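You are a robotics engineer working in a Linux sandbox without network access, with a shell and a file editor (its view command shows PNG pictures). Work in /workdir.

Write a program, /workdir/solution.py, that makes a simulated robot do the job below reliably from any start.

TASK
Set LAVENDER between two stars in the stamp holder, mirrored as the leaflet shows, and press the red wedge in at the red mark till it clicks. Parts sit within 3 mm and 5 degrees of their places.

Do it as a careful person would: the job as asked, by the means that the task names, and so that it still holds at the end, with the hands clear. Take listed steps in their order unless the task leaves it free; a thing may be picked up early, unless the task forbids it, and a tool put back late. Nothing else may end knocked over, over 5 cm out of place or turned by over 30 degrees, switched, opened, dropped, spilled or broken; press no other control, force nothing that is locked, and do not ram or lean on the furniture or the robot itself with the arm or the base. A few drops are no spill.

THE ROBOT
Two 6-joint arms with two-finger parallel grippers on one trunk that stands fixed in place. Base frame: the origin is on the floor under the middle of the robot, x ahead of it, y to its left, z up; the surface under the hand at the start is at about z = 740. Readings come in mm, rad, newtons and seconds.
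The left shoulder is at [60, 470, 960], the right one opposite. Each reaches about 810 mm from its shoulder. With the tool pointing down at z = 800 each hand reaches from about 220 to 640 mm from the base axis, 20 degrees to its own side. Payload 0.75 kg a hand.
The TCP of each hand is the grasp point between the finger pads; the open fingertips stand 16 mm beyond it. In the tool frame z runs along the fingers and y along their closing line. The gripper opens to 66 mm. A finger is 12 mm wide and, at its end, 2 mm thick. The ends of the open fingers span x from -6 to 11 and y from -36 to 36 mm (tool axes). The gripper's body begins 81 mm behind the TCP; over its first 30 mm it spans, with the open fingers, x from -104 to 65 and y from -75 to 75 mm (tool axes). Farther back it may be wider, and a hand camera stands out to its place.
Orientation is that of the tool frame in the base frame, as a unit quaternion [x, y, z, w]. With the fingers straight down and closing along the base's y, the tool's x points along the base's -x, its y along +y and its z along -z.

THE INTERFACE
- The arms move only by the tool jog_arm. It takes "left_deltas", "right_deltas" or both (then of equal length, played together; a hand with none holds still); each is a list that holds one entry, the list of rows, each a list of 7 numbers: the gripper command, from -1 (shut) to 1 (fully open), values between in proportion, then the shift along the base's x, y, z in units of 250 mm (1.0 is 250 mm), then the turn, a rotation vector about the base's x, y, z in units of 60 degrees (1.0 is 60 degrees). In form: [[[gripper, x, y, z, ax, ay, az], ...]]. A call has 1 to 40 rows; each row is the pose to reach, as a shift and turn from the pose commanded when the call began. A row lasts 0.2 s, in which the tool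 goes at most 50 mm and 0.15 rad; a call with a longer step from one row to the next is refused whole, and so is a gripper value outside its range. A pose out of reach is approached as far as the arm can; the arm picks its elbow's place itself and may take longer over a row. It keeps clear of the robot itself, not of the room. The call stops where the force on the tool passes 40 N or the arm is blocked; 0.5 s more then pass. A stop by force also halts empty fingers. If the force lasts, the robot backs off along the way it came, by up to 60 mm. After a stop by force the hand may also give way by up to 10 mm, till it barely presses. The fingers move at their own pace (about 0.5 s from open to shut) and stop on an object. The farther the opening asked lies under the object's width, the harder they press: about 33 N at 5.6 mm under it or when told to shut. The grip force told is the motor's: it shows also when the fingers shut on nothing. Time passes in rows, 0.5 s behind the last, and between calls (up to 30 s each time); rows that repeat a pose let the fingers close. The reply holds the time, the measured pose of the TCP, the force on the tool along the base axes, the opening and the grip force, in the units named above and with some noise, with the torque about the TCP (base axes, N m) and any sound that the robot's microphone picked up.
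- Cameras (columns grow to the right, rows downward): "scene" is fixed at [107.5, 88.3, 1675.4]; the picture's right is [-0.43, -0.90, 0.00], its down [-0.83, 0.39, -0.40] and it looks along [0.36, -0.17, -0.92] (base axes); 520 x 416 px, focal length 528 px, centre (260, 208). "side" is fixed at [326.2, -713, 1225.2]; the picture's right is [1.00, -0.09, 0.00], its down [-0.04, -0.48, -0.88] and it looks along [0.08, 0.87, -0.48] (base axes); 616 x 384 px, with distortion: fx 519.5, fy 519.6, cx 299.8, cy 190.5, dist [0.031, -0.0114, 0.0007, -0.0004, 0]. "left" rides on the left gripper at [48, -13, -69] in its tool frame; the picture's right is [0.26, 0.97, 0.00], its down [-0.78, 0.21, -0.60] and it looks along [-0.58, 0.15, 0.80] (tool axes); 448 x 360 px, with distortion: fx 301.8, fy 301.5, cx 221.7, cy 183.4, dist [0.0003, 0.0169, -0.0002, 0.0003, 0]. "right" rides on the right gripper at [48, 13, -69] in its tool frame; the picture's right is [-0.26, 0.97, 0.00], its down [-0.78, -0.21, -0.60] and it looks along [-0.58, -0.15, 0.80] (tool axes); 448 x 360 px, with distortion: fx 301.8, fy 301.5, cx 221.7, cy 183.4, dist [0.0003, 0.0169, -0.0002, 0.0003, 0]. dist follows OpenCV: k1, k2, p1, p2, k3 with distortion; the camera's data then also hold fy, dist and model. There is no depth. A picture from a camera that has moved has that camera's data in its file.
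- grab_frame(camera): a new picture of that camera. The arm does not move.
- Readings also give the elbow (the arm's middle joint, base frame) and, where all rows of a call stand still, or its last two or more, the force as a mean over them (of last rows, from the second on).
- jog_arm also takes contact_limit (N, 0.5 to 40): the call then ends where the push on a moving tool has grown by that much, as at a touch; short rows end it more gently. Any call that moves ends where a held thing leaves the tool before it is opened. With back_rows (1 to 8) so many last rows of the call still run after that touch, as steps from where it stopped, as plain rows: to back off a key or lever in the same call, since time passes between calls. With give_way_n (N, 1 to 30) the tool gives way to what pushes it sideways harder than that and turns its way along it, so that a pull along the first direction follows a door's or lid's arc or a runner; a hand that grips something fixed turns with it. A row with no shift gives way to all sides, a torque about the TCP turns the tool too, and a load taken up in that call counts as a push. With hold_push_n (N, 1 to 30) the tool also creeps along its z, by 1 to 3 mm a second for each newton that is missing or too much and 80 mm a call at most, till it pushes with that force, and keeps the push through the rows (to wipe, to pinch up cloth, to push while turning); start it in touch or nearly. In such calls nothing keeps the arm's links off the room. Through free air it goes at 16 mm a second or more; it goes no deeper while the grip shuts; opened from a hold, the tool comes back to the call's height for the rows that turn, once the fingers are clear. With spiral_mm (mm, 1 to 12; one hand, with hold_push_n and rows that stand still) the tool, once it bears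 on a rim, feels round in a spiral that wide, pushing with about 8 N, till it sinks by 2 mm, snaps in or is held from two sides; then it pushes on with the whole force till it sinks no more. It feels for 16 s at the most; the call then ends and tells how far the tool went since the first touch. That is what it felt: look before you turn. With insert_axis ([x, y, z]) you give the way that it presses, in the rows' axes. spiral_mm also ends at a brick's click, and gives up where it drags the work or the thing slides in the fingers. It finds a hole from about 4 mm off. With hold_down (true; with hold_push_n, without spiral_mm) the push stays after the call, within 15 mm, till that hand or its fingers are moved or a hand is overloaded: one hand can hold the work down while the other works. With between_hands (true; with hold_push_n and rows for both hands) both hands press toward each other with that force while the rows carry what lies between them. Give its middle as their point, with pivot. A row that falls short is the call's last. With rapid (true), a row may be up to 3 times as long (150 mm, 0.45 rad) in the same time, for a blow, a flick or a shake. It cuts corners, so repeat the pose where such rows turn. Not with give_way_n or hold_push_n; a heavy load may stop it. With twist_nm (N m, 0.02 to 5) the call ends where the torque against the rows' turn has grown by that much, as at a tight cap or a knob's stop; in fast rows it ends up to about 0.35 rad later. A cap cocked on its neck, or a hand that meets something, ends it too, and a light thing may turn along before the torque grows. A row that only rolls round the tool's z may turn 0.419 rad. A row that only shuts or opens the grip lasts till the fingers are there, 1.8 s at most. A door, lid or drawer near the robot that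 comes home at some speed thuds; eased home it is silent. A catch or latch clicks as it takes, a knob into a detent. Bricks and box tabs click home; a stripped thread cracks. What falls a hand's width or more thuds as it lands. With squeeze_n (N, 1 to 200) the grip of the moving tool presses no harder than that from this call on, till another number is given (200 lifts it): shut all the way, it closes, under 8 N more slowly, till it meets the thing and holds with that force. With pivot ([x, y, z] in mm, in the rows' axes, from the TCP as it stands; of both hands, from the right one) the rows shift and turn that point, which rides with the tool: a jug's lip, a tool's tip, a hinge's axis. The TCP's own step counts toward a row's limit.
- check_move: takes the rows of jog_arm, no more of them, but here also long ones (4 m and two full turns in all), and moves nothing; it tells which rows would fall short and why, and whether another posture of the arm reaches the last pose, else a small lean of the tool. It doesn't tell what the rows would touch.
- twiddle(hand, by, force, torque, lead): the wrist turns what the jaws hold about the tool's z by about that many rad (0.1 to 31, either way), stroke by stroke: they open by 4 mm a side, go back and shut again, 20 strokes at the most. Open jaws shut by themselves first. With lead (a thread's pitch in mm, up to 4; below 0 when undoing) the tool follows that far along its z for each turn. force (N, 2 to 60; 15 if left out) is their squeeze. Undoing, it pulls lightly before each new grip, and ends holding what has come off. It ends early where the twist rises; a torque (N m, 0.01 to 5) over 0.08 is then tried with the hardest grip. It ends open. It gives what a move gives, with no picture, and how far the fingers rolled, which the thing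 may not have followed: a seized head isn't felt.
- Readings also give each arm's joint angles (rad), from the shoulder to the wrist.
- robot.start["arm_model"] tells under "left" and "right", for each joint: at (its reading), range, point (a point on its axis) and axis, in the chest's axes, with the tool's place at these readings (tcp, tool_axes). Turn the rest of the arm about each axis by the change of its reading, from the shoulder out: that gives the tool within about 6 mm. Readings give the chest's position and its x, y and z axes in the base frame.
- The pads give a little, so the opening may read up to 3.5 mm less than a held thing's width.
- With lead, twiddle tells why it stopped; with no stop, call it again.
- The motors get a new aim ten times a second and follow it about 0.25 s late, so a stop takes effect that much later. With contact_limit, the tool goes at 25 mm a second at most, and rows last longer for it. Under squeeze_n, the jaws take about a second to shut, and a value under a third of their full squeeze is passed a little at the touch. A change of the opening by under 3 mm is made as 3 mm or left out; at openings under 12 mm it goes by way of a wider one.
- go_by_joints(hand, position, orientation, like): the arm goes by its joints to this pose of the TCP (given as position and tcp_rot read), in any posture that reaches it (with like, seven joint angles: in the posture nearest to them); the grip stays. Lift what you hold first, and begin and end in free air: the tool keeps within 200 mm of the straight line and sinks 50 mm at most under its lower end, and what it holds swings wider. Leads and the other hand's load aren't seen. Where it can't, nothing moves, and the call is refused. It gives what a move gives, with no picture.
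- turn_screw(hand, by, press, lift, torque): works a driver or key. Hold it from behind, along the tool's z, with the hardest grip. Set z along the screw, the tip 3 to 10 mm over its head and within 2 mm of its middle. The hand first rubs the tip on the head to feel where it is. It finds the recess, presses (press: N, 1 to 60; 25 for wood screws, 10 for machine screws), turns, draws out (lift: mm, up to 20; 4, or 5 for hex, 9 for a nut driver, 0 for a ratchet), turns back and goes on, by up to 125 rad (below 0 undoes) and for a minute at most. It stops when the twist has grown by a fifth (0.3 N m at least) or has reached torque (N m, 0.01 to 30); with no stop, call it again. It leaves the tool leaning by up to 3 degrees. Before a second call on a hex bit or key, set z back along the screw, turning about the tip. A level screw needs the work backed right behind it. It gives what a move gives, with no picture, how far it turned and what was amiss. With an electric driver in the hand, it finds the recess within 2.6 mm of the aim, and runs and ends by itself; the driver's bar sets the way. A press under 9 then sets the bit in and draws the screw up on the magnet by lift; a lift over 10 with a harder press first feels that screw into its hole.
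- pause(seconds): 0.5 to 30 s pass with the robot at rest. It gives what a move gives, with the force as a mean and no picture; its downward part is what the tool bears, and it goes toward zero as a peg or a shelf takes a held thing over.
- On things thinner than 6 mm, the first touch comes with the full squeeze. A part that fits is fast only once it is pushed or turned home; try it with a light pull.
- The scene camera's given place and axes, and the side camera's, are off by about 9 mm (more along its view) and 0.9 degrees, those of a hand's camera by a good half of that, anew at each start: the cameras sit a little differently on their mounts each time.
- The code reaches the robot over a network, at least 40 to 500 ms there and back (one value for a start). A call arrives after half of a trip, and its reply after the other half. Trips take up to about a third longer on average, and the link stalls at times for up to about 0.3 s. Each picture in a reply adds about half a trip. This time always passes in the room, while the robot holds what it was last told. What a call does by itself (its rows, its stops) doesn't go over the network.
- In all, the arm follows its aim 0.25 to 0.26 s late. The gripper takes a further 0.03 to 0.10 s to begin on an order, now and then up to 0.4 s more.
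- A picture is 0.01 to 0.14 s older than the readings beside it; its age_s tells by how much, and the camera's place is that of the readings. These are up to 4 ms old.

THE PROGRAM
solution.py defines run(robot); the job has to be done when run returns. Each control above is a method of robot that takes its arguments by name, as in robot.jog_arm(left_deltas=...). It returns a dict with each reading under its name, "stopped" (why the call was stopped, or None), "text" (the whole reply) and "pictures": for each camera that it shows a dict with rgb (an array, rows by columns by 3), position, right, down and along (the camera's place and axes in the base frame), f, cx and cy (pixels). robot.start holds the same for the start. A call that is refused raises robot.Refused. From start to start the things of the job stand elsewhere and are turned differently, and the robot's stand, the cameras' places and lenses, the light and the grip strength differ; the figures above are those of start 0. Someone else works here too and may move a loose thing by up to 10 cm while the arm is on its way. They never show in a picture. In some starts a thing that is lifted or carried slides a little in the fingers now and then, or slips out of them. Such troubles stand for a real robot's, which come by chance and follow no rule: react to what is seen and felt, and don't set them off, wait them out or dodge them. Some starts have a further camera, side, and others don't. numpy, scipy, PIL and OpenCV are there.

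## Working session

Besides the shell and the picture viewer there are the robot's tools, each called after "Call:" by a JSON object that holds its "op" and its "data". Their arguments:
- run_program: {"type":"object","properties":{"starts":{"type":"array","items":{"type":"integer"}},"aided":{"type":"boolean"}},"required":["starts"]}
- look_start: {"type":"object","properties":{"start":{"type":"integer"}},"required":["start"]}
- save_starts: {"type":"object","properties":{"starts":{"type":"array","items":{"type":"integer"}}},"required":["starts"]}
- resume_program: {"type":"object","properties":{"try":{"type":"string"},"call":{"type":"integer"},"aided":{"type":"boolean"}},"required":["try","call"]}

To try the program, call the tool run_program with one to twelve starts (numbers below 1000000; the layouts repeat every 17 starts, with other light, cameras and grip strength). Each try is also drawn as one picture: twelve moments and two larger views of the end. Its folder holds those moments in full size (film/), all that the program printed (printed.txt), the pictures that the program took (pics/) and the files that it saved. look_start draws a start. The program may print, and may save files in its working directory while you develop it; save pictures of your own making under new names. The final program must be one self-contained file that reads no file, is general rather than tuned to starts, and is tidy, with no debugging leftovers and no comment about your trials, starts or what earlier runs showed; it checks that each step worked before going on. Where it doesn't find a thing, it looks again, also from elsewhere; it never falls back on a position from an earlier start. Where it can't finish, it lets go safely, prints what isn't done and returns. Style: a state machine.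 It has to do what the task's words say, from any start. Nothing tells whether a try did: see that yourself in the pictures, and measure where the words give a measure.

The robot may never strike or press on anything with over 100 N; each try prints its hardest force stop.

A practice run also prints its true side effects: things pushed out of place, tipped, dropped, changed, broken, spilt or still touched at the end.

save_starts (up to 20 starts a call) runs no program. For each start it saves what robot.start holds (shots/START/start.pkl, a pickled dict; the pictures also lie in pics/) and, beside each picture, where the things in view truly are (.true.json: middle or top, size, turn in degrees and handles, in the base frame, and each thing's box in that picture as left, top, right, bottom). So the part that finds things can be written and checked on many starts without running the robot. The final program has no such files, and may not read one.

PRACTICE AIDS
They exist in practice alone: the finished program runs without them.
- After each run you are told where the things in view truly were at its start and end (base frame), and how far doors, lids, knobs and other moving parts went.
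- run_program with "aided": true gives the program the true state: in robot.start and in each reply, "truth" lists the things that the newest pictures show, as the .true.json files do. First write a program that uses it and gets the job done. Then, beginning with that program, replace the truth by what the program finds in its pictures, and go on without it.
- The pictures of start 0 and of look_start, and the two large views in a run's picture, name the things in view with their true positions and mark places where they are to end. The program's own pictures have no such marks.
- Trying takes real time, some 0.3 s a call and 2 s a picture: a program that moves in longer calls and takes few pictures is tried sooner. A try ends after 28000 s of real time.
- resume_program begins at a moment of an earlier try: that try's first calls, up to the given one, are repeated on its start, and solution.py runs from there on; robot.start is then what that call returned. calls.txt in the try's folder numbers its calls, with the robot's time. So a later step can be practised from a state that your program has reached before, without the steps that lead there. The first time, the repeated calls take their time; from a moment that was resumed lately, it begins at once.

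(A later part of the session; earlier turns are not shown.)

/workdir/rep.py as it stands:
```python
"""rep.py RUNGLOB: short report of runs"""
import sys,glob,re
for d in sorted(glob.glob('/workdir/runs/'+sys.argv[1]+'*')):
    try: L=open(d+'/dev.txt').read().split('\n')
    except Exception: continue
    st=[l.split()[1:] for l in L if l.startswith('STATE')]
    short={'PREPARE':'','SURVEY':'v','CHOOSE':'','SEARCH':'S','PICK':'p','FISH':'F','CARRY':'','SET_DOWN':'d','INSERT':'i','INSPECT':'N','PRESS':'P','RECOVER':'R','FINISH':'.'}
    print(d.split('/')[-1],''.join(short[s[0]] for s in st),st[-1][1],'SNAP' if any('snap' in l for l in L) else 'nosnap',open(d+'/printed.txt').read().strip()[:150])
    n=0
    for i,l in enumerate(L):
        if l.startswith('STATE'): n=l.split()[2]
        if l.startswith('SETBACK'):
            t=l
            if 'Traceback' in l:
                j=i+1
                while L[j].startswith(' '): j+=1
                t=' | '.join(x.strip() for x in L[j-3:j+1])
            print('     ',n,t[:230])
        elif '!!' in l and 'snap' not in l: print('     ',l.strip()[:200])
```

Call:
{"op": "run_program", "data": {"starts": [0,1,9,11,12,15]}}

```text
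start 0: the program ran to its end; ended at 592 s after 314 calls; force stops 0; side effects: none; picture: runs/017_start0/film.png
truly, at the start (base frame, mm): stamp holder middle [530.0, 2.0, 757.0], turned -80.0 degrees; star block middle [438.0, -52.0, 754.0], turned 51.0 degrees; letter r block middle [620.0, -69.0, 754.0], turned 168.0 degrees; letter e block middle [473.0, -149.0, 754.0], turned 131.0 degrees; letter d block middle [305.0, 257.0, 754.0], turned 131.0 degrees; letter n block middle [359.0, -213.0, 754.0], turned 34.0 degrees; letter e block middle [407.0, 17.0, 754.0], turned 56.0 degrees; letter v block middle [349.0, 52.0, 754.0], turned -79.0 degrees; letter a block middle [522.0, 242.0, 754.0], turned 146.0 degrees; letter l block middle [355.0, -149.0, 754.0], turned 16.0 degrees; star block middle [433.0, 274.0, 754.0], turned 109.0 degrees; locking wedge middle [340.0, -51.0, 746.0], turned 31.0 degrees; letter t block middle [450.0, -195.0, 754.0], turned 2.0 degrees; letter p block middle [445.0, 100.0, 754.0], turned -81.0 degrees; letter m block middle [450.0, 195.0, 754.0], turned -173.0 degrees
truly, at the end (base frame, mm): stamp holder middle [557.0, -43.0, 757.0], turned -80.0 degrees; star block middle [438.0, -52.0, 754.0], turned 51.0 degrees; letter r block middle [549.0, 5.0, 770.0], turned 99.0 degrees; letter e block middle [473.0, -149.0, 754.0], turned 131.0 degrees; letter d block middle [305.0, 257.0, 754.0], turned 131.0 degrees; letter n block middle [359.0, -213.0, 754.0], turned 34.0 degrees; letter e block middle [407.0, 17.0, 754.0], turned 56.0 degrees; letter v block middle [349.0, 52.0, 754.0], turned -79.0 degrees; letter a block middle [522.0, 242.0, 754.0], turned 146.0 degrees; letter l block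 middle [355.0, -149.0, 754.0], turned 16.0 degrees; star block middle [544.0, 35.0, 776.0], turned -81.0 degrees; locking wedge middle [340.0, -51.0, 746.0], turned 31.0 degrees
Not done: 2 of 10 blocks are set and the wedge hasn't clicked; OpenCV(4.12.0) /io/opencv/modules/imgproc/src/imgwarp.cpp:1703: error: (-215:Assertion failed) !_map1.empty() in function 'remap'
.

start 1: the program ran to its end; ended at 682 s after 393 calls; force stops 0; side effects: none; picture: runs/017_start1/film.png
truly, at the start (base frame, mm): stamp holder middle [612.0, 276.0, 757.0], turned 91.0 degrees; star block middle [728.0, 506.0, 754.0], turned -108.0 degrees; letter r block middle [408.0, 246.0, 754.0], turned -23.0 degrees; letter e block middle [364.0, 41.0, 754.0], turned -175.0 degrees; letter d block middle [451.0, 213.0, 754.0], turned -119.0 degrees; letter n block middle [491.0, -52.0, 754.0], turned 5.0 degrees; letter e block middle [433.0, -18.0, 754.0], turned -178.0 degrees; letter v block middle [443.0, 507.0, 754.0], turned -63.0 degrees; letter a block middle [456.0, 372.0, 754.0], turned -85.0 degrees; letter l block middle [439.0, 92.0, 754.0], turned -54.0 degrees; star block middle [651.0, 477.0, 754.0], turned 162.0 degrees; locking wedge middle [545.0, 86.0, 746.0], turned -9.0 degrees; letter p block middle [495.0, 300.0, 754.0], turned -81.0 degrees; letter m block middle [500.0, 395.0, 754.0], turned -173.0 degrees; letter t block middle [500.0, 5.0, 754.0], turned 2.0 degrees
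truly, at the end (base frame, mm): stamp holder middle [602.0, 275.0, 757.0], turned 92.0 degrees; star block middle [600.0, 340.0, 776.0], turned -88.0 degrees; letter r block middle [605.0, 212.0, 776.0], turned 92.0 degrees; letter e block middle [604.0, 228.0, 776.0], turned 92.0 degrees; letter d block middle [604.0, 244.0, 776.0], turned 92.0 degrees; letter n block middle [603.0, 260.0, 776.0], turned -88.0 degrees; letter e block middle [602.0, 276.0, 776.0], turned 92.0 degrees; letter v block middle [602.0, 292.0, 776.0], turned 92.0 degrees; letter a block middle [602.0, 308.0, 776.0], turned 92.0 degrees; letter l block middle [601.0, 324.0, 776.0], turned 92.0 degrees; star block middle [606.0, 196.0, 776.0], turned 92.0 degrees; locking wedge middle [599.0, 355.0, 779.0], turned 92.0 degrees

start 9: the program ran to its end; ended at 1136 s after 520 calls; force stops 0; side effects: none; picture: runs/017_start9/film.png
truly, at the start (base frame, mm): stamp holder middle [541.0, 51.0, 757.0], turned -86.0 degrees; star block middle [520.0, 360.0, 754.0], turned -83.0 degrees; letter r block middle [290.0, -15.0, 754.0], turned -8.0 degrees; letter e block middle [603.0, -198.0, 754.0], turned 61.0 degrees; letter d block middle [476.0, 5.0, 754.0], turned 12.0 degrees; letter n block middle [471.0, 141.0, 754.0], turned 22.0 degrees; letter e block middle [393.0, -62.0, 754.0], turned 44.0 degrees; letter v block middle [374.0, 55.0, 754.0], turned 90.0 degrees; letter a block middle [487.0, 253.0, 754.0], turned -28.0 degrees; letter l block middle [529.0, -152.0, 754.0], turned 14.0 degrees; star block middle [411.0, 290.0, 754.0], turned 5.0 degrees; locking wedge middle [462.0, -100.0, 746.0], turned -121.0 degrees; letter t block middle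 [450.0, -195.0, 754.0], turned 2.0 degrees; letter p block middle [445.0, 100.0, 754.0], turned -81.0 degrees; letter m block middle [450.0, 195.0, 754.0], turned -173.0 degrees
truly, at the end (base frame, mm): stamp holder middle [534.0, 52.0, 757.0], turned -85.0 degrees; star block middle [540.0, -13.0, 776.0], turned 95.0 degrees; letter r block middle [528.0, 114.0, 776.0], turned -85.0 degrees; letter e block middle [534.0, 51.0, 776.0], turned -85.0 degrees; letter d block middle [531.0, 82.0, 776.0], turned -85.0 degrees; letter n block middle [533.0, 66.0, 776.0], turned -85.0 degrees; letter e block middle [530.0, 98.0, 776.0], turned -85.0 degrees; letter v block middle [536.0, 35.0, 776.0], turned -85.0 degrees; letter a block middle [537.0, 19.0, 776.0], turned -85.0 degrees; letter l block middle [538.0, 3.0, 776.0], turned -85.0 degrees; star block middle [527.0, 130.0, 776.0], turned 95.0 degrees; locking wedge middle [541.0, -29.0, 779.0], turned -84.0 degrees

start 11: the program ran to its end; ended at 992 s after 536 calls; force stops 0; side effects: none; picture: runs/017_start11/film.png
truly, at the start (base frame, mm): stamp holder middle [475.0, 94.0, 757.0], turned 1.0 degrees; star block middle [491.0, 260.0, 754.0], turned 99.0 degrees; letter r block middle [495.0, -121.0, 754.0], turned 179.0 degrees; letter e block middle [561.0, -11.0, 754.0], turned -5.0 degrees; letter d block middle [570.0, 189.0, 754.0], turned 180.0 degrees; letter n block middle [550.0, -135.0, 754.0], turned -127.0 degrees; letter e block middle [534.0, -214.0, 754.0], turned 46.0 degrees; letter v block middle [492.0, 29.0, 754.0], turned -85.0 degrees; letter a block middle [477.0, 187.0, 754.0], turned 107.0 degrees; letter l block middle [616.0, -107.0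, 754.0], turned -142.0 degrees; star block middle [382.0, -87.0, 754.0], turned -63.0 degrees; locking wedge middle [433.0, -29.0, 757.0], turned -64.0 degrees; letter t block middle [450.0, -145.0, 754.0], turned 2.0 degrees; letter p block middle [445.0, 150.0, 754.0], turned -81.0 degrees; letter m block middle [450.0, 245.0, 754.0], turned -173.0 degrees
truly, at the end (base frame, mm): stamp holder middle [473.0, 99.0, 757.0], turned 1.0 degrees; star block middle [395.0, 97.0, 776.0], turned -179.0 degrees; letter r block middle [411.0, 98.0, 776.0], turned 1.0 degrees; letter e block middle [475.0, 99.0, 776.0], turned 1.0 degrees; letter d block middle [443.0, 98.0, 776.0], turned 1.0 degrees; letter n block middle [459.0, 99.0, 776.0], turned -179.0 degrees; letter e block middle [427.0, 98.0, 776.0], turned 1.0 degrees; letter v block middle [491.0, 99.0, 776.0], turned 1.0 degrees; letter a block middle [507.0, 99.0, 776.0], turned 1.0 degrees; letter l block middle [523.0, 100.0, 776.0], turned 1.0 degrees; star block middle [539.0, 100.0, 776.0], turned 1.0 degrees; locking wedge middle [554.0, 101.0, 779.0], turned 1.0 degrees

start 12: the program ran to its end; ended at 966 s after 466 calls; force stops 0; side effects: none; picture: runs/017_start12/film.png
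truly, at the start (base frame, mm): stamp holder middle [554.0, 61.0, 757.0], turned 89.0 degrees; star block middle [470.0, 9.0, 754.0], turned -61.0 degrees; letter r block middle [541.0, 302.0, 754.0], turned -104.0 degrees; letter e block middle [401.0, -82.0, 754.0], turned -95.0 degrees; letter d block middle [484.0, 399.0, 754.0], turned -146.0 degrees; letter n block middle [436.0, 69.0, 754.0], turned -38.0 degrees; letter e block middle [592.0, 271.0, 754.0], turned -26.0 degrees; letter v block middle [287.0, 271.0, 754.0], turned 176.0 degrees; letter a block middle [507.0, 340.0, 754.0], turned 114.0 degrees; letter l block middle [465.0, -37.0, 754.0], turned -81.0 degrees; star block middle [343.0, 140.0, 754.0], turned 163.0 degrees; locking wedge middle [384.0, 51.0, 746.0], turned 46.0 degrees; letter t block middle [450.0, -95.0, 754.0], turned 2.0 degrees; letter p block middle [445.0, 200.0, 754.0], turned -81.0 degrees; letter m block middle [450.0, 295.0, 754.0], turned -173.0 degrees
truly, at the end (base frame, mm): stamp holder middle [546.0, 61.0, 757.0], turned 90.0 degrees; star block middle [546.0, 126.0, 776.0], turned -90.0 degrees; letter r block middle [546.0, -2.0, 776.0], turned 90.0 degrees; letter e block middle [547.0, 14.0, 776.0], turned 90.0 degrees; letter d block middle [546.0, 30.0, 776.0], turned 90.0 degrees; letter n block middle [546.0, 46.0, 776.0], turned -90.0 degrees; letter e block middle [547.0, 62.0, 776.0], turned 90.0 degrees; letter v block middle [547.0, 78.0, 776.0], turned 90.0 degrees; letter a block middle [546.0, 94.0, 776.0], turned 90.0 degrees; letter l block middle [547.0, 110.0, 776.0], turned 90.0 degrees; star block middle [547.0, -18.0, 776.0], turned -90.0 degrees; locking wedge middle [546.0,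 141.0, 779.0], turned 90.0 degrees

start 15: the program ran to its end; ended at 1018 s after 515 calls; force stops 0; side effects: none; picture: runs/017_start15/film.png
truly, at the start (base frame, mm): stamp holder middle [589.0, -107.0, 757.0], turned -101.0 degrees; star block middle [436.0, -158.0, 754.0], turned -99.0 degrees; letter r block middle [472.0, -75.0, 754.0], turned 44.0 degrees; letter e block middle [316.0, -72.0, 754.0], turned -102.0 degrees; letter d block middle [458.0, -243.0, 754.0], turned 179.0 degrees; letter n block middle [359.0, -257.0, 754.0], turned -47.0 degrees; letter e block middle [499.0, 23.0, 754.0], turned 68.0 degrees; letter v block middle [514.0, -61.0, 754.0], turned 102.0 degrees; letter a block middle [541.0, 173.0, 754.0], turned 132.0 degrees; letter l block middle [513.0, -153.0, 754.0], turned 33.0 degrees; star block middle [514.0, 124.0, 754.0], turned -133.0 degrees; locking wedge middle [507.0, -200.0, 746.0], turned -155.0 degrees; letter t block middle [450.0, -295.0, 754.0], turned 2.0 degrees; letter m block middle [450.0, 95.0, 754.0], turned -173.0 degrees; letter p block middle [445.0, 0.0, 754.0], turned -81.0 degrees; stamp leaflet middle [768.0, -95.0, 873.0], turned -90.0 degrees
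truly, at the end (base frame, mm): stamp holder middle [587.0, -105.0, 757.0], turned -103.0 degrees; star block middle [605.0, -28.0, 776.0], turned -103.0 degrees; letter r block middle [601.0, -43.0, 776.0], turned -103.0 degrees; letter e block middle [598.0, -59.0, 776.0], turned -103.0 degrees; letter d block middle [594.0, -75.0, 776.0], turned -103.0 degrees; letter n block middle [591.0, -90.0, 776.0], turned 77.0 degrees; letter e block middle [587.0, -106.0, 776.0], turned -103.0 degrees; letter v block middle [584.0, -122.0, 776.0], turned -103.0 degrees; letter a block middle [581.0, -137.0, 776.0], turned -103.0 degrees; letter l block middle [577.0, -153.0, 776.0], turned -103.0 degrees; star block middle [574.0, -168.0, 776.0], turned -103.0 degrees; locking wedge middle [570.0, -183.0, 779.0], turned -103.0 degrees
```

```bash
cd /workdir; python3 rep.py 017
```

```text
017_start0 vRNpipdpiNRNRNRNRNRNRNRNRNRNRNRNR. 314 nosnap Not done: 2 of 10 blocks are set and the wedge hasn't clicked; OpenCV(4.12.0) /io/opencv/modules/imgproc/src/imgwarp.cpp:1703: error: (-215:Assertion 
      32 SETBACK the holder isn't where it was
      144 File "solution.py", line 403, in sample | return cv2.remap(image, np.ascontiguousarray(pixels, np.float32), None, mode, borderMode=cv2.BORDER_REPLICATE) | ~~~~~~~~~^^^^^^^^^^^^^^^^^^^^^^^^^^^^^^^^^^^^^^^^^^^^^^^^^^^^^^^^^^^^^^^^^^
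      161 File "solution.py", line 403, in sample | return cv2.remap(image, np.ascontiguousarray(pixels, np.float32), None, mode, borderMode=cv2.BORDER_REPLICATE) | ~~~~~~~~~^^^^^^^^^^^^^^^^^^^^^^^^^^^^^^^^^^^^^^^^^^^^^^^^^^^^^^^^^^^^^^^^^^
      176 File "solution.py", line 403, in sample | return cv2.remap(image, np.ascontiguousarray(pixels, np.float32), None, mode, borderMode=cv2.BORDER_REPLICATE) | ~~~~~~~~~^^^^^^^^^^^^^^^^^^^^^^^^^^^^^^^^^^^^^^^^^^^^^^^^^^^^^^^^^^^^^^^^^^
      188 File "solution.py", line 403, in sample | return cv2.remap(image, np.ascontiguousarray(pixels, np.float32), None, mode, borderMode=cv2.BORDER_REPLICATE) | ~~~~~~~~~^^^^^^^^^^^^^^^^^^^^^^^^^^^^^^^^^^^^^^^^^^^^^^^^^^^^^^^^^^^^^^^^^^
      203 File "solution.py", line 403, in sample | return cv2.remap(image, np.ascontiguousarray(pixels, np.float32), None, mode, borderMode=cv2.BORDER_REPLICATE) | ~~~~~~~~~^^^^^^^^^^^^^^^^^^^^^^^^^^^^^^^^^^^^^^^^^^^^^^^^^^^^^^^^^^^^^^^^^^
      215 File "solution.py", line 403, in sample | return cv2.remap(image, np.ascontiguousarray(pixels, np.float32), None, mode, borderMode=cv2.BORDER_REPLICATE) | ~~~~~~~~~^^^^^^^^^^^^^^^^^^^^^^^^^^^^^^^^^^^^^^^^^^^^^^^^^^^^^^^^^^^^^^^^^^
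      230 File "solution.py", line 403, in sample | return cv2.remap(image, np.ascontiguousarray(pixels, np.float32), None, mode, borderMode=cv2.BORDER_REPLICATE) | ~~~~~~~~~^^^^^^^^^^^^^^^^^^^^^^^^^^^^^^^^^^^^^^^^^^^^^^^^^^^^^^^^^^^^^^^^^^
      245 File "solution.py", line 403, in sample | return cv2.remap(image, np.ascontiguousarray(pixels, np.float32), None, mode, borderMode=cv2.BORDER_REPLICATE) | ~~~~~~~~~^^^^^^^^^^^^^^^^^^^^^^^^^^^^^^^^^^^^^^^^^^^^^^^^^^^^^^^^^^^^^^^^^^
      260 File "solution.py", line 403, in sample | return cv2.remap(image, np.ascontiguousarray(pixels, np.float32), None, mode, borderMode=cv2.BORDER_REPLICATE) | ~~~~~~~~~^^^^^^^^^^^^^^^^^^^^^^^^^^^^^^^^^^^^^^^^^^^^^^^^^^^^^^^^^^^^^^^^^^
      272 File "solution.py", line 403, in sample | return cv2.remap(image, np.ascontiguousarray(pixels, np.float32), None, mode, borderMode=cv2.BORDER_REPLICATE) | ~~~~~~~~~^^^^^^^^^^^^^^^^^^^^^^^^^^^^^^^^^^^^^^^^^^^^^^^^^^^^^^^^^^^^^^^^^^
      284 File "solution.py", line 403, in sample | return cv2.remap(image, np.ascontiguousarray(pixels, np.float32), None, mode, borderMode=cv2.BORDER_REPLICATE) | ~~~~~~~~~^^^^^^^^^^^^^^^^^^^^^^^^^^^^^^^^^^^^^^^^^^^^^^^^^^^^^^^^^^^^^^^^^^
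      299 File "solution.py", line 403, in sample | return cv2.remap(image, np.ascontiguousarray(pixels, np.float32), None, mode, borderMode=cv2.BORDER_REPLICATE) | ~~~~~~~~~^^^^^^^^^^^^^^^^^^^^^^^^^^^^^^^^^^^^^^^^^^^^^^^^^^^^^^^^^^^^^^^^^^
017_start1 vpipSNpipipipipipipipipdpiNpiP. 392 SNAP 
017_start11 vpipdpipdpipipdpSNpipdpipipipdpipiNpiNRNP. 534 SNAP 
      498 File "solution.py", line 403, in sample | return cv2.remap(image, np.ascontiguousarray(pixels, np.float32), None, mode, borderMode=cv2.BORDER_REPLICATE) | ~~~~~~~~~^^^^^^^^^^^^^^^^^^^^^^^^^^^^^^^^^^^^^^^^^^^^^^^^^^^^^^^^^^^^^^^^^^
017_start12 vpipipdpipipipdpipdpipipdpipiNpiNP. 464 SNAP 
017_start15 vpipdpipipipipdpipdpipdpipipdpiNpdpiNP. 513 SNAP 
017_start9 vpipipdpipipipdpipipdpipdpiRNdNpipiNpdpiP. 518 SNAP 
      381 SETBACK the slot is out of reach
```

```bash
cd /workdir; grep -v "^MAP" runs/017_start0/dev.txt | sed -n '/STATE INSERT 1[23]/,/SETBACK/p' | cut -c1-150 | head -30; for s in 11 12 15; do echo == $s; grep -B12 -A8 "STATE INSPECT" runs/017_start$s/dev.txt | grep "row \|inspected\|STATE INSP" | tail -12| cut -c1-100; done; echo == 9;  grep -B12 "SETBACK" runs/017_start9/dev.txt | cut -c1-140
```

```text
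STATE INSERT 129
   held 0.86
  look 133 left corr [-0.   0.6 -1. ] [-0.2  0.1 -0.1] sup *1.0 H0.9 n 13
    bottom [-55.4   3.3  30.7] turn [ 9.  -0.2  0.3] F [1.5, -0.4, 0.4]
   held 0.91
  look 136 left corr [0.  0.2 0.2] [-0.  -0.1  0. ] sup H0.9 n 13
    bottom [-53.4   3.6   7.6] turn [ 9.5 -1.5 -0.2] F [-3.7, 3.3, 0.8]
   in 8.0 bottom [-54.8   0.3  -8.8] turn [-0.1  0.   0.3] F [-10.7, 7.2, 1.1]
   slid bottom [-62.6  -0.2  -7. ] turn [ 0.  -0.3  0.1] F [12.2, -10.4, -3.4]
  look 143 left corr [-0.2 -0.1  0. ] [-0.1  0.   0. ] sup *0.9 H1.0 n 13
   holder moved [-0.15  0.22  0.    0.    0.    0.18]
   row * 0.99 at -79.0 -0.25
   row R 0.28 at -69.0 -4.5
STATE INSPECT 144
  look 149 right corr [-1.5  0.1  1.9] [0.1 0.1 0. ] sup H1.0 n 13
   row R 0.33 at -63.8 -6.75
  look 152 right corr [ 2.6 -1.  -3.2] [-0.2 -0.3 -0.3] sup M0.8 E0.9 A1.0 H1.0 n 13
   row * 0.94 at -79.5 -0.25
   row R 0.39 at -56.5 7.0
  look 155 right corr [-0.1  0.1  0.1] [ 0.  -0.   0.1] sup M0.8 E0.8 A0.9 H1.0 n 13
   row R 0.3 at -57.8 7.0
SETBACK Traceback (most recent call last):
== 11
   row E 0.97 at 2.2 0.0
   row V 0.96 at 18.2 0.0
   row A 0.96 at 34.2 -0.5
   row L 0.98 at 50.2 -0.25
STATE INSPECT 513
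   row E 0.97 at -45.5 0.0
   row D 0.96 at -29.5 -0.25
   row N 0.97 at -13.8 0.25
   row E 0.97 at 2.2 0.0
   row V 0.97 at 18.0 -0.25
   row A 0.97 at 34.0 -0.5
   row L 0.98 at 50.0 -0.25
== 12
   row E 0.96 at 0.8 -0.25
   row V 0.96 at 16.8 -0.25
   row A 0.96 at 33.0 0.0
   row wedge 0.96
STATE INSPECT 442
   row R 0.93 at -63.0 0.0
   row E 0.94 at -47.2 -0.25
   row D 0.94 at -31.2 -0.25
   row N 0.95 at -15.2 -0.25
   row E 0.96 at 1.0 -0.25
   row V 0.97 at 17.0 -0.25
   row A 0.96 at 33.0 0.0
== 15
   row N 0.96 at -15.0 0.0
   row E 0.96 at 1.0 -0.25
   row V 0.97 at 17.0 0.0
   row wedge 0.94
STATE INSPECT 495
   row * 0.96 at -79.0 0.0
   row R 0.94 at -62.8 0.0
   row E 0.96 at -47.0 0.0
   row D 0.94 at -30.8 0.0
   row N 0.95 at -15.0 0.25
   row E 0.97 at 1.0 0.0
   row V 0.97 at 17.0 0.25
== 9
  look 366 right corr [-0.1  0.1  0.5] [ 0.1  0.  -0. ] sup L0.8 n 7
STATE CHOOSE 367
MAP H(536,70) M(450,213,0.32) P(445,117,0.34) *(519,379,0.47) W(463,-84,lying,0.84) T(452,-180,0.47) L(352,-100,0.54)
MOVE L [ 352. -100.  753.] left 30 cost 7.2 to [542.  18. 775.]
STATE PICK 367
  look 372 left corr [-0.4 -0.2 -0.3] [ 0.   0.1 -0.1] sup L1.0 n 7
  look 375 left corr [-0.2 -0.1  0.2] [ 0. -0.  0.] sup L1.0 n 7
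   pick miss [-0.97  0.66  0.58]
   held 0.97
  look 380 left corr [0.  0.1 0. ] [ 0.  0. -0.] sup  n 6
STATE CARRY 381
STATE INSERT 381
SETBACK the slot is out of reach
```

```bash
cd /workdir && ls && wc -l src/*.py && cat build.sh && cat src/p6_job.py
```

```text
ba0.py
build.sh
c1.py
devlib.py
dry.py
dumpw.py
e1.py
e2.py
e3.py
e4.py
e5.py
ed.py
fg.pkl
fg.py
fr.py
fr2.py
fr3.py
fr4.py
g1.py
jd.py
k0.py
km.py
km_chain.py
lean.py
letters.pkl
lo.py
mk.sh
pics
rep.py
replay.py
runs
see.py
sheet.py
shots
solution.py
src
src_old012
src_old015
start0
t1.py
t2.py
t3.py
t4.py
t5.py
t6.py
truth.py
v
vis0.py
wf.py
wf2.py
wf3.py
wv.py
wv2.py
xb.py
    83 src/harness.py
   242 src/p1_base.py
   151 src/p2_arm.py
   397 src/p3_vision.py
   489 src/p4_world.py
   223 src/p5_plan.py
   494 src/p6_job.py
    77 src/x1.py
    92 src/x2.py
    19 src/x3.py
  2267 total
#!/bin/bash
# build.sh [job file] : dev build with harness
cd /workdir/src; cat p1_base.py p2_arm.py p3_vision.py p4_world.py p5_plan.py "$@" harness.py > ../solution.py
# ---------------------------------------------------------------- the job

State = enum.Enum("State", "PREPARE SURVEY CHOOSE SEARCH PICK FISH CARRY SET_DOWN INSERT INSPECT PRESS "
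                           "RECOVER FINISH DONE")

MOST_STEPS, MOST_SETBACKS, MOST_SEARCHES = 400, 12, 6
EMPTY_WIDTH = 5.0
ENTRY_GAP = 8.0
# The way into the slot, for the lower edge of the tilted thing: across the slot, depth, tilt.
# That edge dips in well clear of its wall and slides up to it, which lines the other edge up.
OVER_SLOT = (7.6, -4.0, 9 * DEG)
INTO_SLOT = [(7.6, 4.5, 9 * DEG), (14.0, 6.0, 9 * DEG), (13.0, 7.5, 4.5 * DEG)]
PRESS_FORCES = (8, 15, 21, 27, 33)


def place_along_slot(index):
    """Where the middle of the row's next thing belongs when there are so many before it."""
    return -SLOT_HALF_LENGTH + 2 * BLOCK_HALF[0] * index + (BLOCK_HALF if index < len(ROW) else WEDGE_HALF)[0]


def seat_in_slot(body, x):
    return frame(position=(x, 0, HOLDER_HALF[2] - SLOT_DEPTH + body.half[2]))


def depth_in_slot(body):
    """How deep the held thing goes before the fingers would meet the rim or the block before it."""
    x, _, z = (apply(inv(body.seat), finger_points(0.0)) + (0, 0, body.half[2])).T
    over_row = z[x < -body.half[0] - 1].min(initial=math.inf) - (2 * BLOCK_HALF[2] - SLOT_DEPTH)
    return float(np.clip(min(z.min() - 2, over_row), 8.0, 11.5))


class Job:
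    """The state machine: each state is a method that returns the next state or raises a Setback."""

    def __init__(self, robot):
        self.robot, self.world = robot, World(robot)
        self.arms = self.world.arms
        self.active = self.move = self.target = self.stray = None
        self.setbacks = self.searches = self.insertions = self.presses = self.inspected = 0
        self.locked = self.may_fish = False
        self.trouble = ""

    def run(self):
        state = State.PREPARE
        for step in itertools.count():
            dbg('STATE', state.name, len(self.robot.log))
            try:
                state = getattr(self, state.name.lower())()
            except Exception as setback:
                dbg('SETBACK', setback if isinstance(setback, Setback) else traceback.format_exc())
                self.setbacks, self.trouble = self.setbacks + 1, str(setback)
                state = (State.DONE if state is State.FINISH else
                         State.FINISH if state is State.RECOVER and self.setbacks > MOST_SETBACKS else State.RECOVER)
            if state is State.DONE:
                return
            if step > MOST_STEPS:
                state, self.trouble = State.FINISH, "it takes too many steps"

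    # -- moves and looks that the states share

    def is_loaded(self, arm):
        return bool(self.world.held) and self.world.held.arm is arm

    def park(self, arm):
        arm.follow(plan_route(self.world, arm, parking(arm.hand, self.is_loaded(arm))))
        if not arm.command_known:
            arm.anchor_command()
        if self.active is arm and not self.is_loaded(arm):
            self.active = None

    def travel(self, arm, tool):
        if self.active not in (None, arm):
            self.park(self.active)
        self.active = arm
        arm.follow(plan_route(self.world, arm, arm.joints_for(tool)))

    def let_go(self, arm):
        self.world.held = None
        arm.set_opening(min(arm.width + SPARE_OPENING, FULL_OPENING))
        arm.move(raised(arm.tool(), 15), raised(arm.tool(), HOVER))

    def look(self, arm):
        world = self.world
        view = world.look(arm)
        if self.is_loaded(arm) and arm.width < EMPTY_WIDTH:
            raise Setback("a thing slipped out of the fingers")
        if world.holder and world.holder_has_moved(view):
            raise Setback("the holder isn't where it was")
        return view

    def look_at_holder(self, arm):
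        view = self.look(arm)
        if view.supports.get(self.world.holder, 0) < 0.5:
            raise Setback("the holder isn't seen clearly")
        return view

    def view_from(self, arm, point, distance, seen_from, axis=None):
        tool = plan_view(self.world, arm, point, distance, seen_from, axis)
        if tool is None:
            return None
        calibrate = not arm.mount_known and not self.is_loaded(arm)
        if not self.is_loaded(arm):
            arm.opening = 40.0 if calibrate else FULL_OPENING
        self.travel(arm, tool)
        if calibrate:
            mount = fit_mount(arm.picture(), arm.hand, arm.width)
            if mount is not None:
                arm.mount, arm.mount_known = mount, True
            arm.set_opening(FULL_OPENING)
        return self.look(arm)

    def nearer_arms(self, point):
        return sorted(self.arms.values(), key=lambda arm: norm(point - SHOULDER[arm.hand]) - 60 * (arm is self.active))

    def view_of(self, point, distance, seen_from, axis=None):
        """A picture of a point, each time from another side and by whichever hand can take it; or None."""
        views = (self.view_from(arm, point, distance + more, seen_from, axis)
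                 for more in (0, 75) for arm in self.nearer_arms(point))
        return next(filter(None, views), None)

    def visit_unknown(self, visits):
        """Looks closely, up to so many times in all, at every thing whose pose or letter is in doubt."""
        for _ in range(40):
            unknown = [body for body in self.world.loose() if not body.understood and len(body.seen_from) < visits]
            if not unknown:
                return
            hand = (self.active or self.arms["left"]).tool()[:3, 3]
            body = min(unknown, key=lambda body: norm(body.position - hand)
                       + 1000 * (self.nearer_arms(body.position)[0] is not self.active))
            lying = body.posed and abs(body.pose[2, 2]) < 0.5
            axis = body.pose[:3, 2 if body.material == WOOD else 1] if lying else None
            if not self.view_of(body.position, 175, body.seen_from, axis):
                body.seen_from.append(np.zeros(3))

    def is_wanted(self, body):
        index = len(self.world.row)
        return body.material == RED if index == len(ROW) else body.letter == ROW[index]

    def slot_goals(self, body):
        """Its place in the row and, at a cost, places from which the blocks after it can push it there."""
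        index = len(self.world.row)
        return [(self.world.holder.pose @ seat_in_slot(body, place_along_slot(index) + 3 + short), short / 4)
                for short in (0, 12, 24, 36) if short <= 12 * max(0, len(ROW) - 3 - index)]

    def lift(self, arm, body, seat):
        body.arm, body.seat = arm, seat
        self.world.held, self.insertions = body, 0
        arm.move(raised(arm.tool(), 14), hover_over(arm.tool()))
        self.look(arm)

    # -- the states

    def prepare(self):
        for arm in self.arms.values():
            arm.opening = 40.0
            arm.follow([parking(arm.hand)])
            arm.anchor_command()
        self.world.scan()
        return State.SURVEY

    def survey(self):
        """Lets each hand that hasn't yet done so look over its side of the table, which also measures its errors."""
        world = self.world
        for arm in self.arms.values():
            near = sorted(world.loose(), key=lambda body: norm(body.position - SHOULDER[arm.hand]))[:7]
            middle = np.mean([body.position for body in near] or [(450, 0, TABLE_Z)], 0)
            seen_from = []
            for distance in (300, 220) if not arm.surveyed else ():
                self.view_from(arm, middle, distance, seen_from)
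            if world.holder and not arm.surveyed:
                self.view_from(arm, world.holder.position, 230, seen_from)
            arm.surveyed = True
        return State.CHOOSE

    def choose(self):
        """Plans the next move: the row's next thing if it can be had, else whatever may bring it to light."""
        world = self.world
        if world.holder is None:
            return State.SEARCH
        if len(world.row) > len(ROW):
            return State.PRESS
        if len(world.row) == len(ROW) != self.inspected:
            return State.INSPECT
        self.visit_unknown(2)
        show(world)
        wanted = [body for body in world.loose() if body.posed and self.is_wanted(body)]
        fallen = [body for body in world.loose() if body.material == WOOD and body.understood and not body.upright]
        moves = [plan_move(world, body, self.slot_goals(body), True) for body in wanted]
        if not any(moves):
            moves = [plan_move(world, body, [(pose, 0.0) for pose in table_poses(world, body, RESTS[:1])], False)
                     for body in fallen]
        if any(moves):
            self.move = min(filter(None, moves), key=lambda move: move.cost)
            dbg('MOVE', self.move.body.letter, self.move.body.position.round(), self.move.grasp.arm.hand, self.move.grasp.pitch, 'cost', round(self.move.cost, 1), 'to', self.move.target[:3, 3].round())
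            return State.PICK
        awkward = wanted + fallen + [body for body in world.loose() if not body.posed]
        if awkward and self.may_fish:
            self.stray, self.may_fish = awkward[0].position, False
            world.remove(awkward[0])
            return State.FISH
        return State.SEARCH

    def search(self):
        """Looks for what is missing, each time more thoroughly."""
        world = self.world
        self.searches += 1
        if self.searches > MOST_SEARCHES:
            self.trouble = "the holder or the next part can't be found or reached"
            return State.FINISH
        if self.active:
            self.park(self.active)
        world.scan()
        if self.searches > 1:
            for arm in self.arms.values():
                arm.shunned.clear()
            for body in world.loose():
                if body.letter not in tuple(ROW):
                    body.certainty = 0.0
                    body.seen_from.clear()
        for y, x in grid(range(-400, 501, 180), (360, 590)) if self.searches in (3, 5) else ():
            view = self.view_of(np.array([x, y, TABLE_Z]), 280, [])
            if view and not world.holder:
                world.track_holder(view)
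            if view:
                world.discover_touching(view)
        self.visit_unknown(4)
        self.may_fish = self.searches > 1
        return State.INSPECT

    def pick(self):
        world, body, grasp = self.world, self.move.body, self.move.grasp
        arm, planned, letter = grasp.arm, body.pose, body.letter

        def tool():
            return body.pose @ self.move.taken_at

        def is_as_planned():
            self.look(arm)
            step = step_between(planned, body.pose)
            return (body in world.bodies and body.posed and body.letter == letter
                    and norm(step[:3]) < 12 and norm(step[3:]) < 12 * DEG)

        arm.opening = grasp.width + SPARE_OPENING
        self.travel(arm, hover_over(tool()))
        if not is_as_planned() or effort(world, body, arm, tool(), arm.opening, 0) == math.inf:
            return State.CHOOSE
        arm.approach(raised(tool(), 12), 4)
        if not is_as_planned():
            arm.move(raised(arm.tool(), HOVER - 12))
            return State.CHOOSE
        arm.approach(tool(), 2.5)
        dbg('   pick miss', step_between(arm.tool(), tool())[:3])
        arm.set_opening(0.0)
        if not grasp.width - 4 < arm.width < grasp.width + 1.5:
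            dbg('   width', arm.width, grasp.width)
            arm.shunned.append(arm.joints)
            world.doubt(body, 5, 0.3)
            body.forget()
            raise Setback("the fingers didn't get hold")
        world.remove(body)
        self.target = self.move.target
        self.lift(arm, body, frame(grasp.tool[:3, :3].T, (inv(arm.tool()) @ body.pose)[:3, 3] * (1, 0, 1)))
        return State.CARRY

    def fish(self):
        """Grabs a thing that lies anyhow on the holder or against another, to put it on a free part of the table."""
        world = self.world
        view = self.view_of(self.stray, 160, [])
        blobs = [(norm(view.project(self.stray) - blob.middle) / view.scale(self.stray), blob)
                 for blob in (world.leftovers(view) if view else ())]
        distance, blob = min(blobs, key=lambda entry: entry[0], default=(math.inf, None))
        if distance > 45:
            return State.CHOOSE
        outline = view.on_plane(blob.hull, RIM_Z + 10 if world.on_holder(blob) else TABLE_Z + 16)[:, :2]
        middle, _, angle = cv2.minAreaRect(outline.astype(np.float32))
        along = world.holder.pose[:2, 0]
        if world.on_holder(blob) and np.ptp(outline @ along) > 36:
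            middle = np.add(middle, along * (np.ptp(outline @ along) / 2 - 6))
        body = Body(blob.material, middle)
        grab = plan_grab(world, body, (angle * DEG, math.atan2(along[1], along[0])))
        if grab is None:
            raise Setback("a stray part can't be reached")
        arm, tool = grab
        dbg('   grab', arm.hand, apply(inv(world.holder.pose), apply(tool, PAD_MIDDLE)), tool[:3, 2], tool[:3, 1])
        arm.opening = GRAB_OPENING
        self.travel(arm, hover_over(raised(tool, 10)))
        self.look(arm)
        arm.approach(raised(tool, 12), 3)
        arm.approach(raised(tool, -1))
        arm.set_opening(0.0)
        if world.holder:
            world.doubt(world.holder, 2.0, DEG)
        if not EMPTY_WIDTH < arm.width < 40:
            arm.shunned.append(arm.joints)
            raise Setback("the fingers didn't get hold of a stray part")
        upright = rot_z(math.atan2(tool[1, 1], tool[0, 1]) - math.pi / 2)
        self.target = None
        self.lift(arm, body, inv(tool) @ frame(upright, apply(tool, PAD_MIDDLE) + (0, 0, body.half[2] - 11)))
        return State.CARRY

    def carry(self):
        """Decides where the held thing goes, from how it really sits in the fingers."""
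        world, body = self.world, self.world.held

        def cost(pose):
            return effort(world, body, body.arm, pose @ inv(body.seat), body.arm.width + SPARE_OPENING, 0)

        if self.target is not None and self.target[2, 3] > RIM_Z:
            if (world.holder and self.insertions < 2 and self.is_wanted(body)
                    and any(cost(goal) < math.inf for goal, _ in self.slot_goals(body))):
                return State.INSERT
        elif self.target is not None and cost(self.target) < math.inf:
            return State.SET_DOWN
        poses = table_poses(world, body, RESTS if body.posed else RESTS[:1])
        costs = [cost(pose) + 5 * (1 - pose[2, 2]) for pose in poses]
        if min(costs) == math.inf:
            self.trouble = "there is no place for the thing in the hand"
            return State.FINISH
        self.target = poses[np.argmin(costs)]
        return State.SET_DOWN

    def set_down(self):
        world, body, target = self.world, self.world.held, self.target
        arm = body.arm
        self.travel(arm, hover_over(target @ inv(body.seat)))
        self.look(arm)
        if (effort(world, body, arm, target @ inv(body.seat), arm.width + SPARE_OPENING, 0) == math.inf
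                or any(other.distances(target[None, :3, 3])[0] < 22 for other in world.bodies)):
            self.target = None
            return State.CARRY
        arm.approach(raised(target, 10) @ inv(body.seat))
        arm.move(raised(target, -1.5) @ inv(body.seat), pace=0.1)
        body.pose = nudged(target, step_between(target, arm.tool() @ body.seat) * (1, 1, 0, 0, 0, 1))
        dbg('   set down miss', step_between(target, arm.tool() @ body.seat) * [1, 1, 1, 57, 57, 57])
        world.add(body, *((2.5, 3 * DEG) if body.posed else (10.0, 0.3)))
        body.seen_from.clear()
        self.let_go(arm)
        self.look(arm)
        return State.CHOOSE if self.stray is None else State.INSPECT

    def insert(self):
        world, body = self.world, self.world.held
        arm, place = body.arm, place_along_slot(len(world.row))
        side = np.sign(apply(inv(world.holder.pose), SHOULDER[arm.hand])[1])

        def tool(x, across, depth, tilt=0.0):
            edge = frame(rot_x(-side * tilt), (x, side * across, HOLDER_HALF[2] - depth))
            return world.holder.pose @ edge @ frame(position=(0, -side, 1) * body.half) @ inv(body.seat)

        def within_reach(x):
            """The first place from x on where the arm can hold the thing in the slot."""
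            for there in np.arange(x, max(x, SLOT_HALF_LENGTH - 3 * BLOCK_HALF[0]) + 1, 2):
                if arm.reaches(tool(there, body.half[1], 9)) is not None:
                    return there
            raise Setback("the slot is out of reach")

        self.insertions += 1
        snug = max(place, world.row[-1].seat[0, 3] + BLOCK_HALF[0] + body.half[0]) if world.row else place
        if body.material == WOOD:
            entry = within_reach(min(snug + ENTRY_GAP, (snug + SLOT_HALF_LENGTH - body.half[0]) / 2))
        else:
            entry = min(snug, place + 2)
        over = max(entry, snug + ENTRY_GAP - 1)
        self.travel(arm, raised(tool(over, *OVER_SLOT), 24))
        self.look_at_holder(arm)
        dbg('   ', rel(world, body))
        within_reach(entry)
        arm.approach(tool(over, *OVER_SLOT))
        self.look_at_holder(arm)
        dbg('   ', rel(world, body))
        if norm(step_between(arm.tool(), tool(entry, *OVER_SLOT))[:2]) > 1.5:
            arm.approach(tool(entry, *OVER_SLOT))
            dbg('   again', rel(world, body))
        depth = depth_in_slot(body)
        arm.move(*(tool(entry, *stage) for stage in INTO_SLOT), tool(entry, body.half[1], depth), pace=0.08)
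        dbg('   in', round(depth, 1), rel(world, body))
        h0 = world.holder.pose  # dbg
        world.doubt(world.holder, 2.0, DEG)
        if arm.tool()[2, 3] > tool(entry, body.half[1], 3.5)[2, 3]:
            arm.shunned += [arm.joints] * (self.insertions > 1)
            raise Setback("a thing didn't go into the slot")
        if body.material == WOOD:
            place = within_reach(place - 2) + 2
            arm.move(tool(place - 2, body.half[1], depth), pace=0.08)
            dbg('   slid', rel(world, body))
        world.add_to_row(body, seat_in_slot(body, place))
        self.let_go(arm)
        view = self.look(arm)
        dbg('   holder moved', step_between(h0, world.holder.pose) * [1, 1, 1, 57, 57, 57])
        self.searches, self.may_fish = 0, False
        return State.CHOOSE if all([world.is_seated(view, thing) for thing in world.row[-2:]]) else State.INSPECT

    def inspect(self):
        """Looks the holder over: the row ends at the first thing that isn't seen seated, and all else is stray."""
        world, views, seen_from = self.world, [], []
        if not world.holder:
            return State.CARRY if world.held else State.SEARCH
        unconfirmed, unseen = list(world.row), grid(range(-90, 91, 30), (0,), (HOLDER_HALF[2] + 10,))
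        while (unconfirmed or len(unseen)) and len(views) < 5:
            x = 0.65 * [*unseen[:, 0], *(body.seat[0, 3] for body in unconfirmed)][0] if views else 0.0
            view = self.view_of(apply(world.holder.pose, (x, 0, HOLDER_HALF[2])), 200, seen_from)
            if view is None:
                break
            views.append(view)
            unconfirmed = [body for body in unconfirmed if not world.is_seated(view, body)]
            unseen = unseen[~view.shows(apply(world.holder.pose, unseen), 25)]
        if views and unconfirmed:
            del world.row[world.row.index(unconfirmed[0]):]
        self.inspected = len(world.row)
        strays = [view.on_plane(blob.middle, RIM_Z + 10)[0]
                  for view in views for blob in world.leftovers(view) if world.on_holder(blob)]
        self.stray = max(strays, key=lambda point: point @ world.holder.pose[:3, 0], default=None)
        dbg('   inspected', len(world.row), 'views', len(views), 'strays', [apply(inv(world.holder.pose), p).round() for p in strays])
        if not all(arm.surveyed for arm in self.arms.values()):
            return State.SURVEY
        if self.stray is not None:
            self.target = None
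        return State.CARRY if world.held else State.CHOOSE if self.stray is None else State.FISH

    def press(self):
        """Presses on the wedge with the shut fingertips, harder step by step, till it clicks."""
        world, wedge = self.world, self.world.row[-1]
        self.presses += 1
        world.everything()
        plan = plan_press(world, wedge)
        if plan is None or self.presses > 4:
            self.trouble = "the wedge can't be pressed home"
            return State.FINISH
        arm, tool = plan
        on_wedge = inv(world.holder.pose) @ tool

        def height():
            return (arm.tool() - world.holder.pose @ on_wedge)[2, 3]

        arm.opening = FULL_OPENING
        self.travel(arm, raised(tool, 45))
        self.look_at_holder(arm)
        arm.opening = 0.0
        arm.approach(raised(world.holder.pose @ on_wedge, 18), 1.5)
        self.look(arm)
        arm.approach(raised(world.holder.pose @ on_wedge, 12), 1.5)
        arm.move(raised(world.holder.pose @ on_wedge, -2), pace=0.08)
        dbg('   touch', arm.hand, len(self.robot.log), step_between(world.holder.pose @ on_wedge, arm.tool())[:3] @ world.holder.pose[:3, :3], arm.reply[arm.hand + '_wrist_force'])
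        clicks = arm.clicks
        try:
            for force in PRESS_FORCES:
                if arm.clicks == clicks and -4 < height() < 9.5:
                    arm.push_down(force)
                    dbg('   press', force, step_between(world.holder.pose @ on_wedge, arm.tool())[:3] @ world.holder.pose[:3, :3], arm.reply[arm.hand + '_wrist_force'], arm.clicks)
        finally:
            self.locked = arm.clicks > clicks
        stands_high = height() > 4
        arm.push_down(0)
        arm.move(raised(arm.tool(), HOVER))
        if self.locked:
            return State.FINISH
        if stands_high:
            world.row.pop()
        raise Setback("the wedge didn't click")

    def recover(self):
        """Takes the arms out of the way and looks at everything anew."""
        world = self.world
        if world.held and world.held.arm.width < EMPTY_WIDTH:
            world.held = None
        for arm in self.arms.values():
            if arm is self.active or not arm.command_known:
                if not self.is_loaded(arm):
                    arm.set_opening(min(arm.width + SPARE_OPENING, FULL_OPENING))
                arm.move(raised(arm.tool(), 25))
                self.park(arm)
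        world.scan()
        return State.FINISH if self.locked or self.setbacks > MOST_SETBACKS else State.INSPECT

    def finish(self):
        """Says what isn't done, puts down what is still held and takes the hands away."""
        world = self.world
        if not self.locked:
            print(f"Not done: {min(len(world.row), len(ROW))} of {len(ROW)} blocks are set and the wedge "
                  f"hasn't clicked; {self.trouble}.")
        if world.held:
            arm = world.held.arm
            self.park(arm)
            world.everything()
            arm.move(raised(arm.tool(), TABLE_Z - world.held.corners()[:, 2].min()), pace=0.1)
            self.let_go(arm)
        if self.active:
            self.park(self.active)
        world.scan()  # dbg
        return State.DONE


def run(robot):
    Job(robot).run()
```

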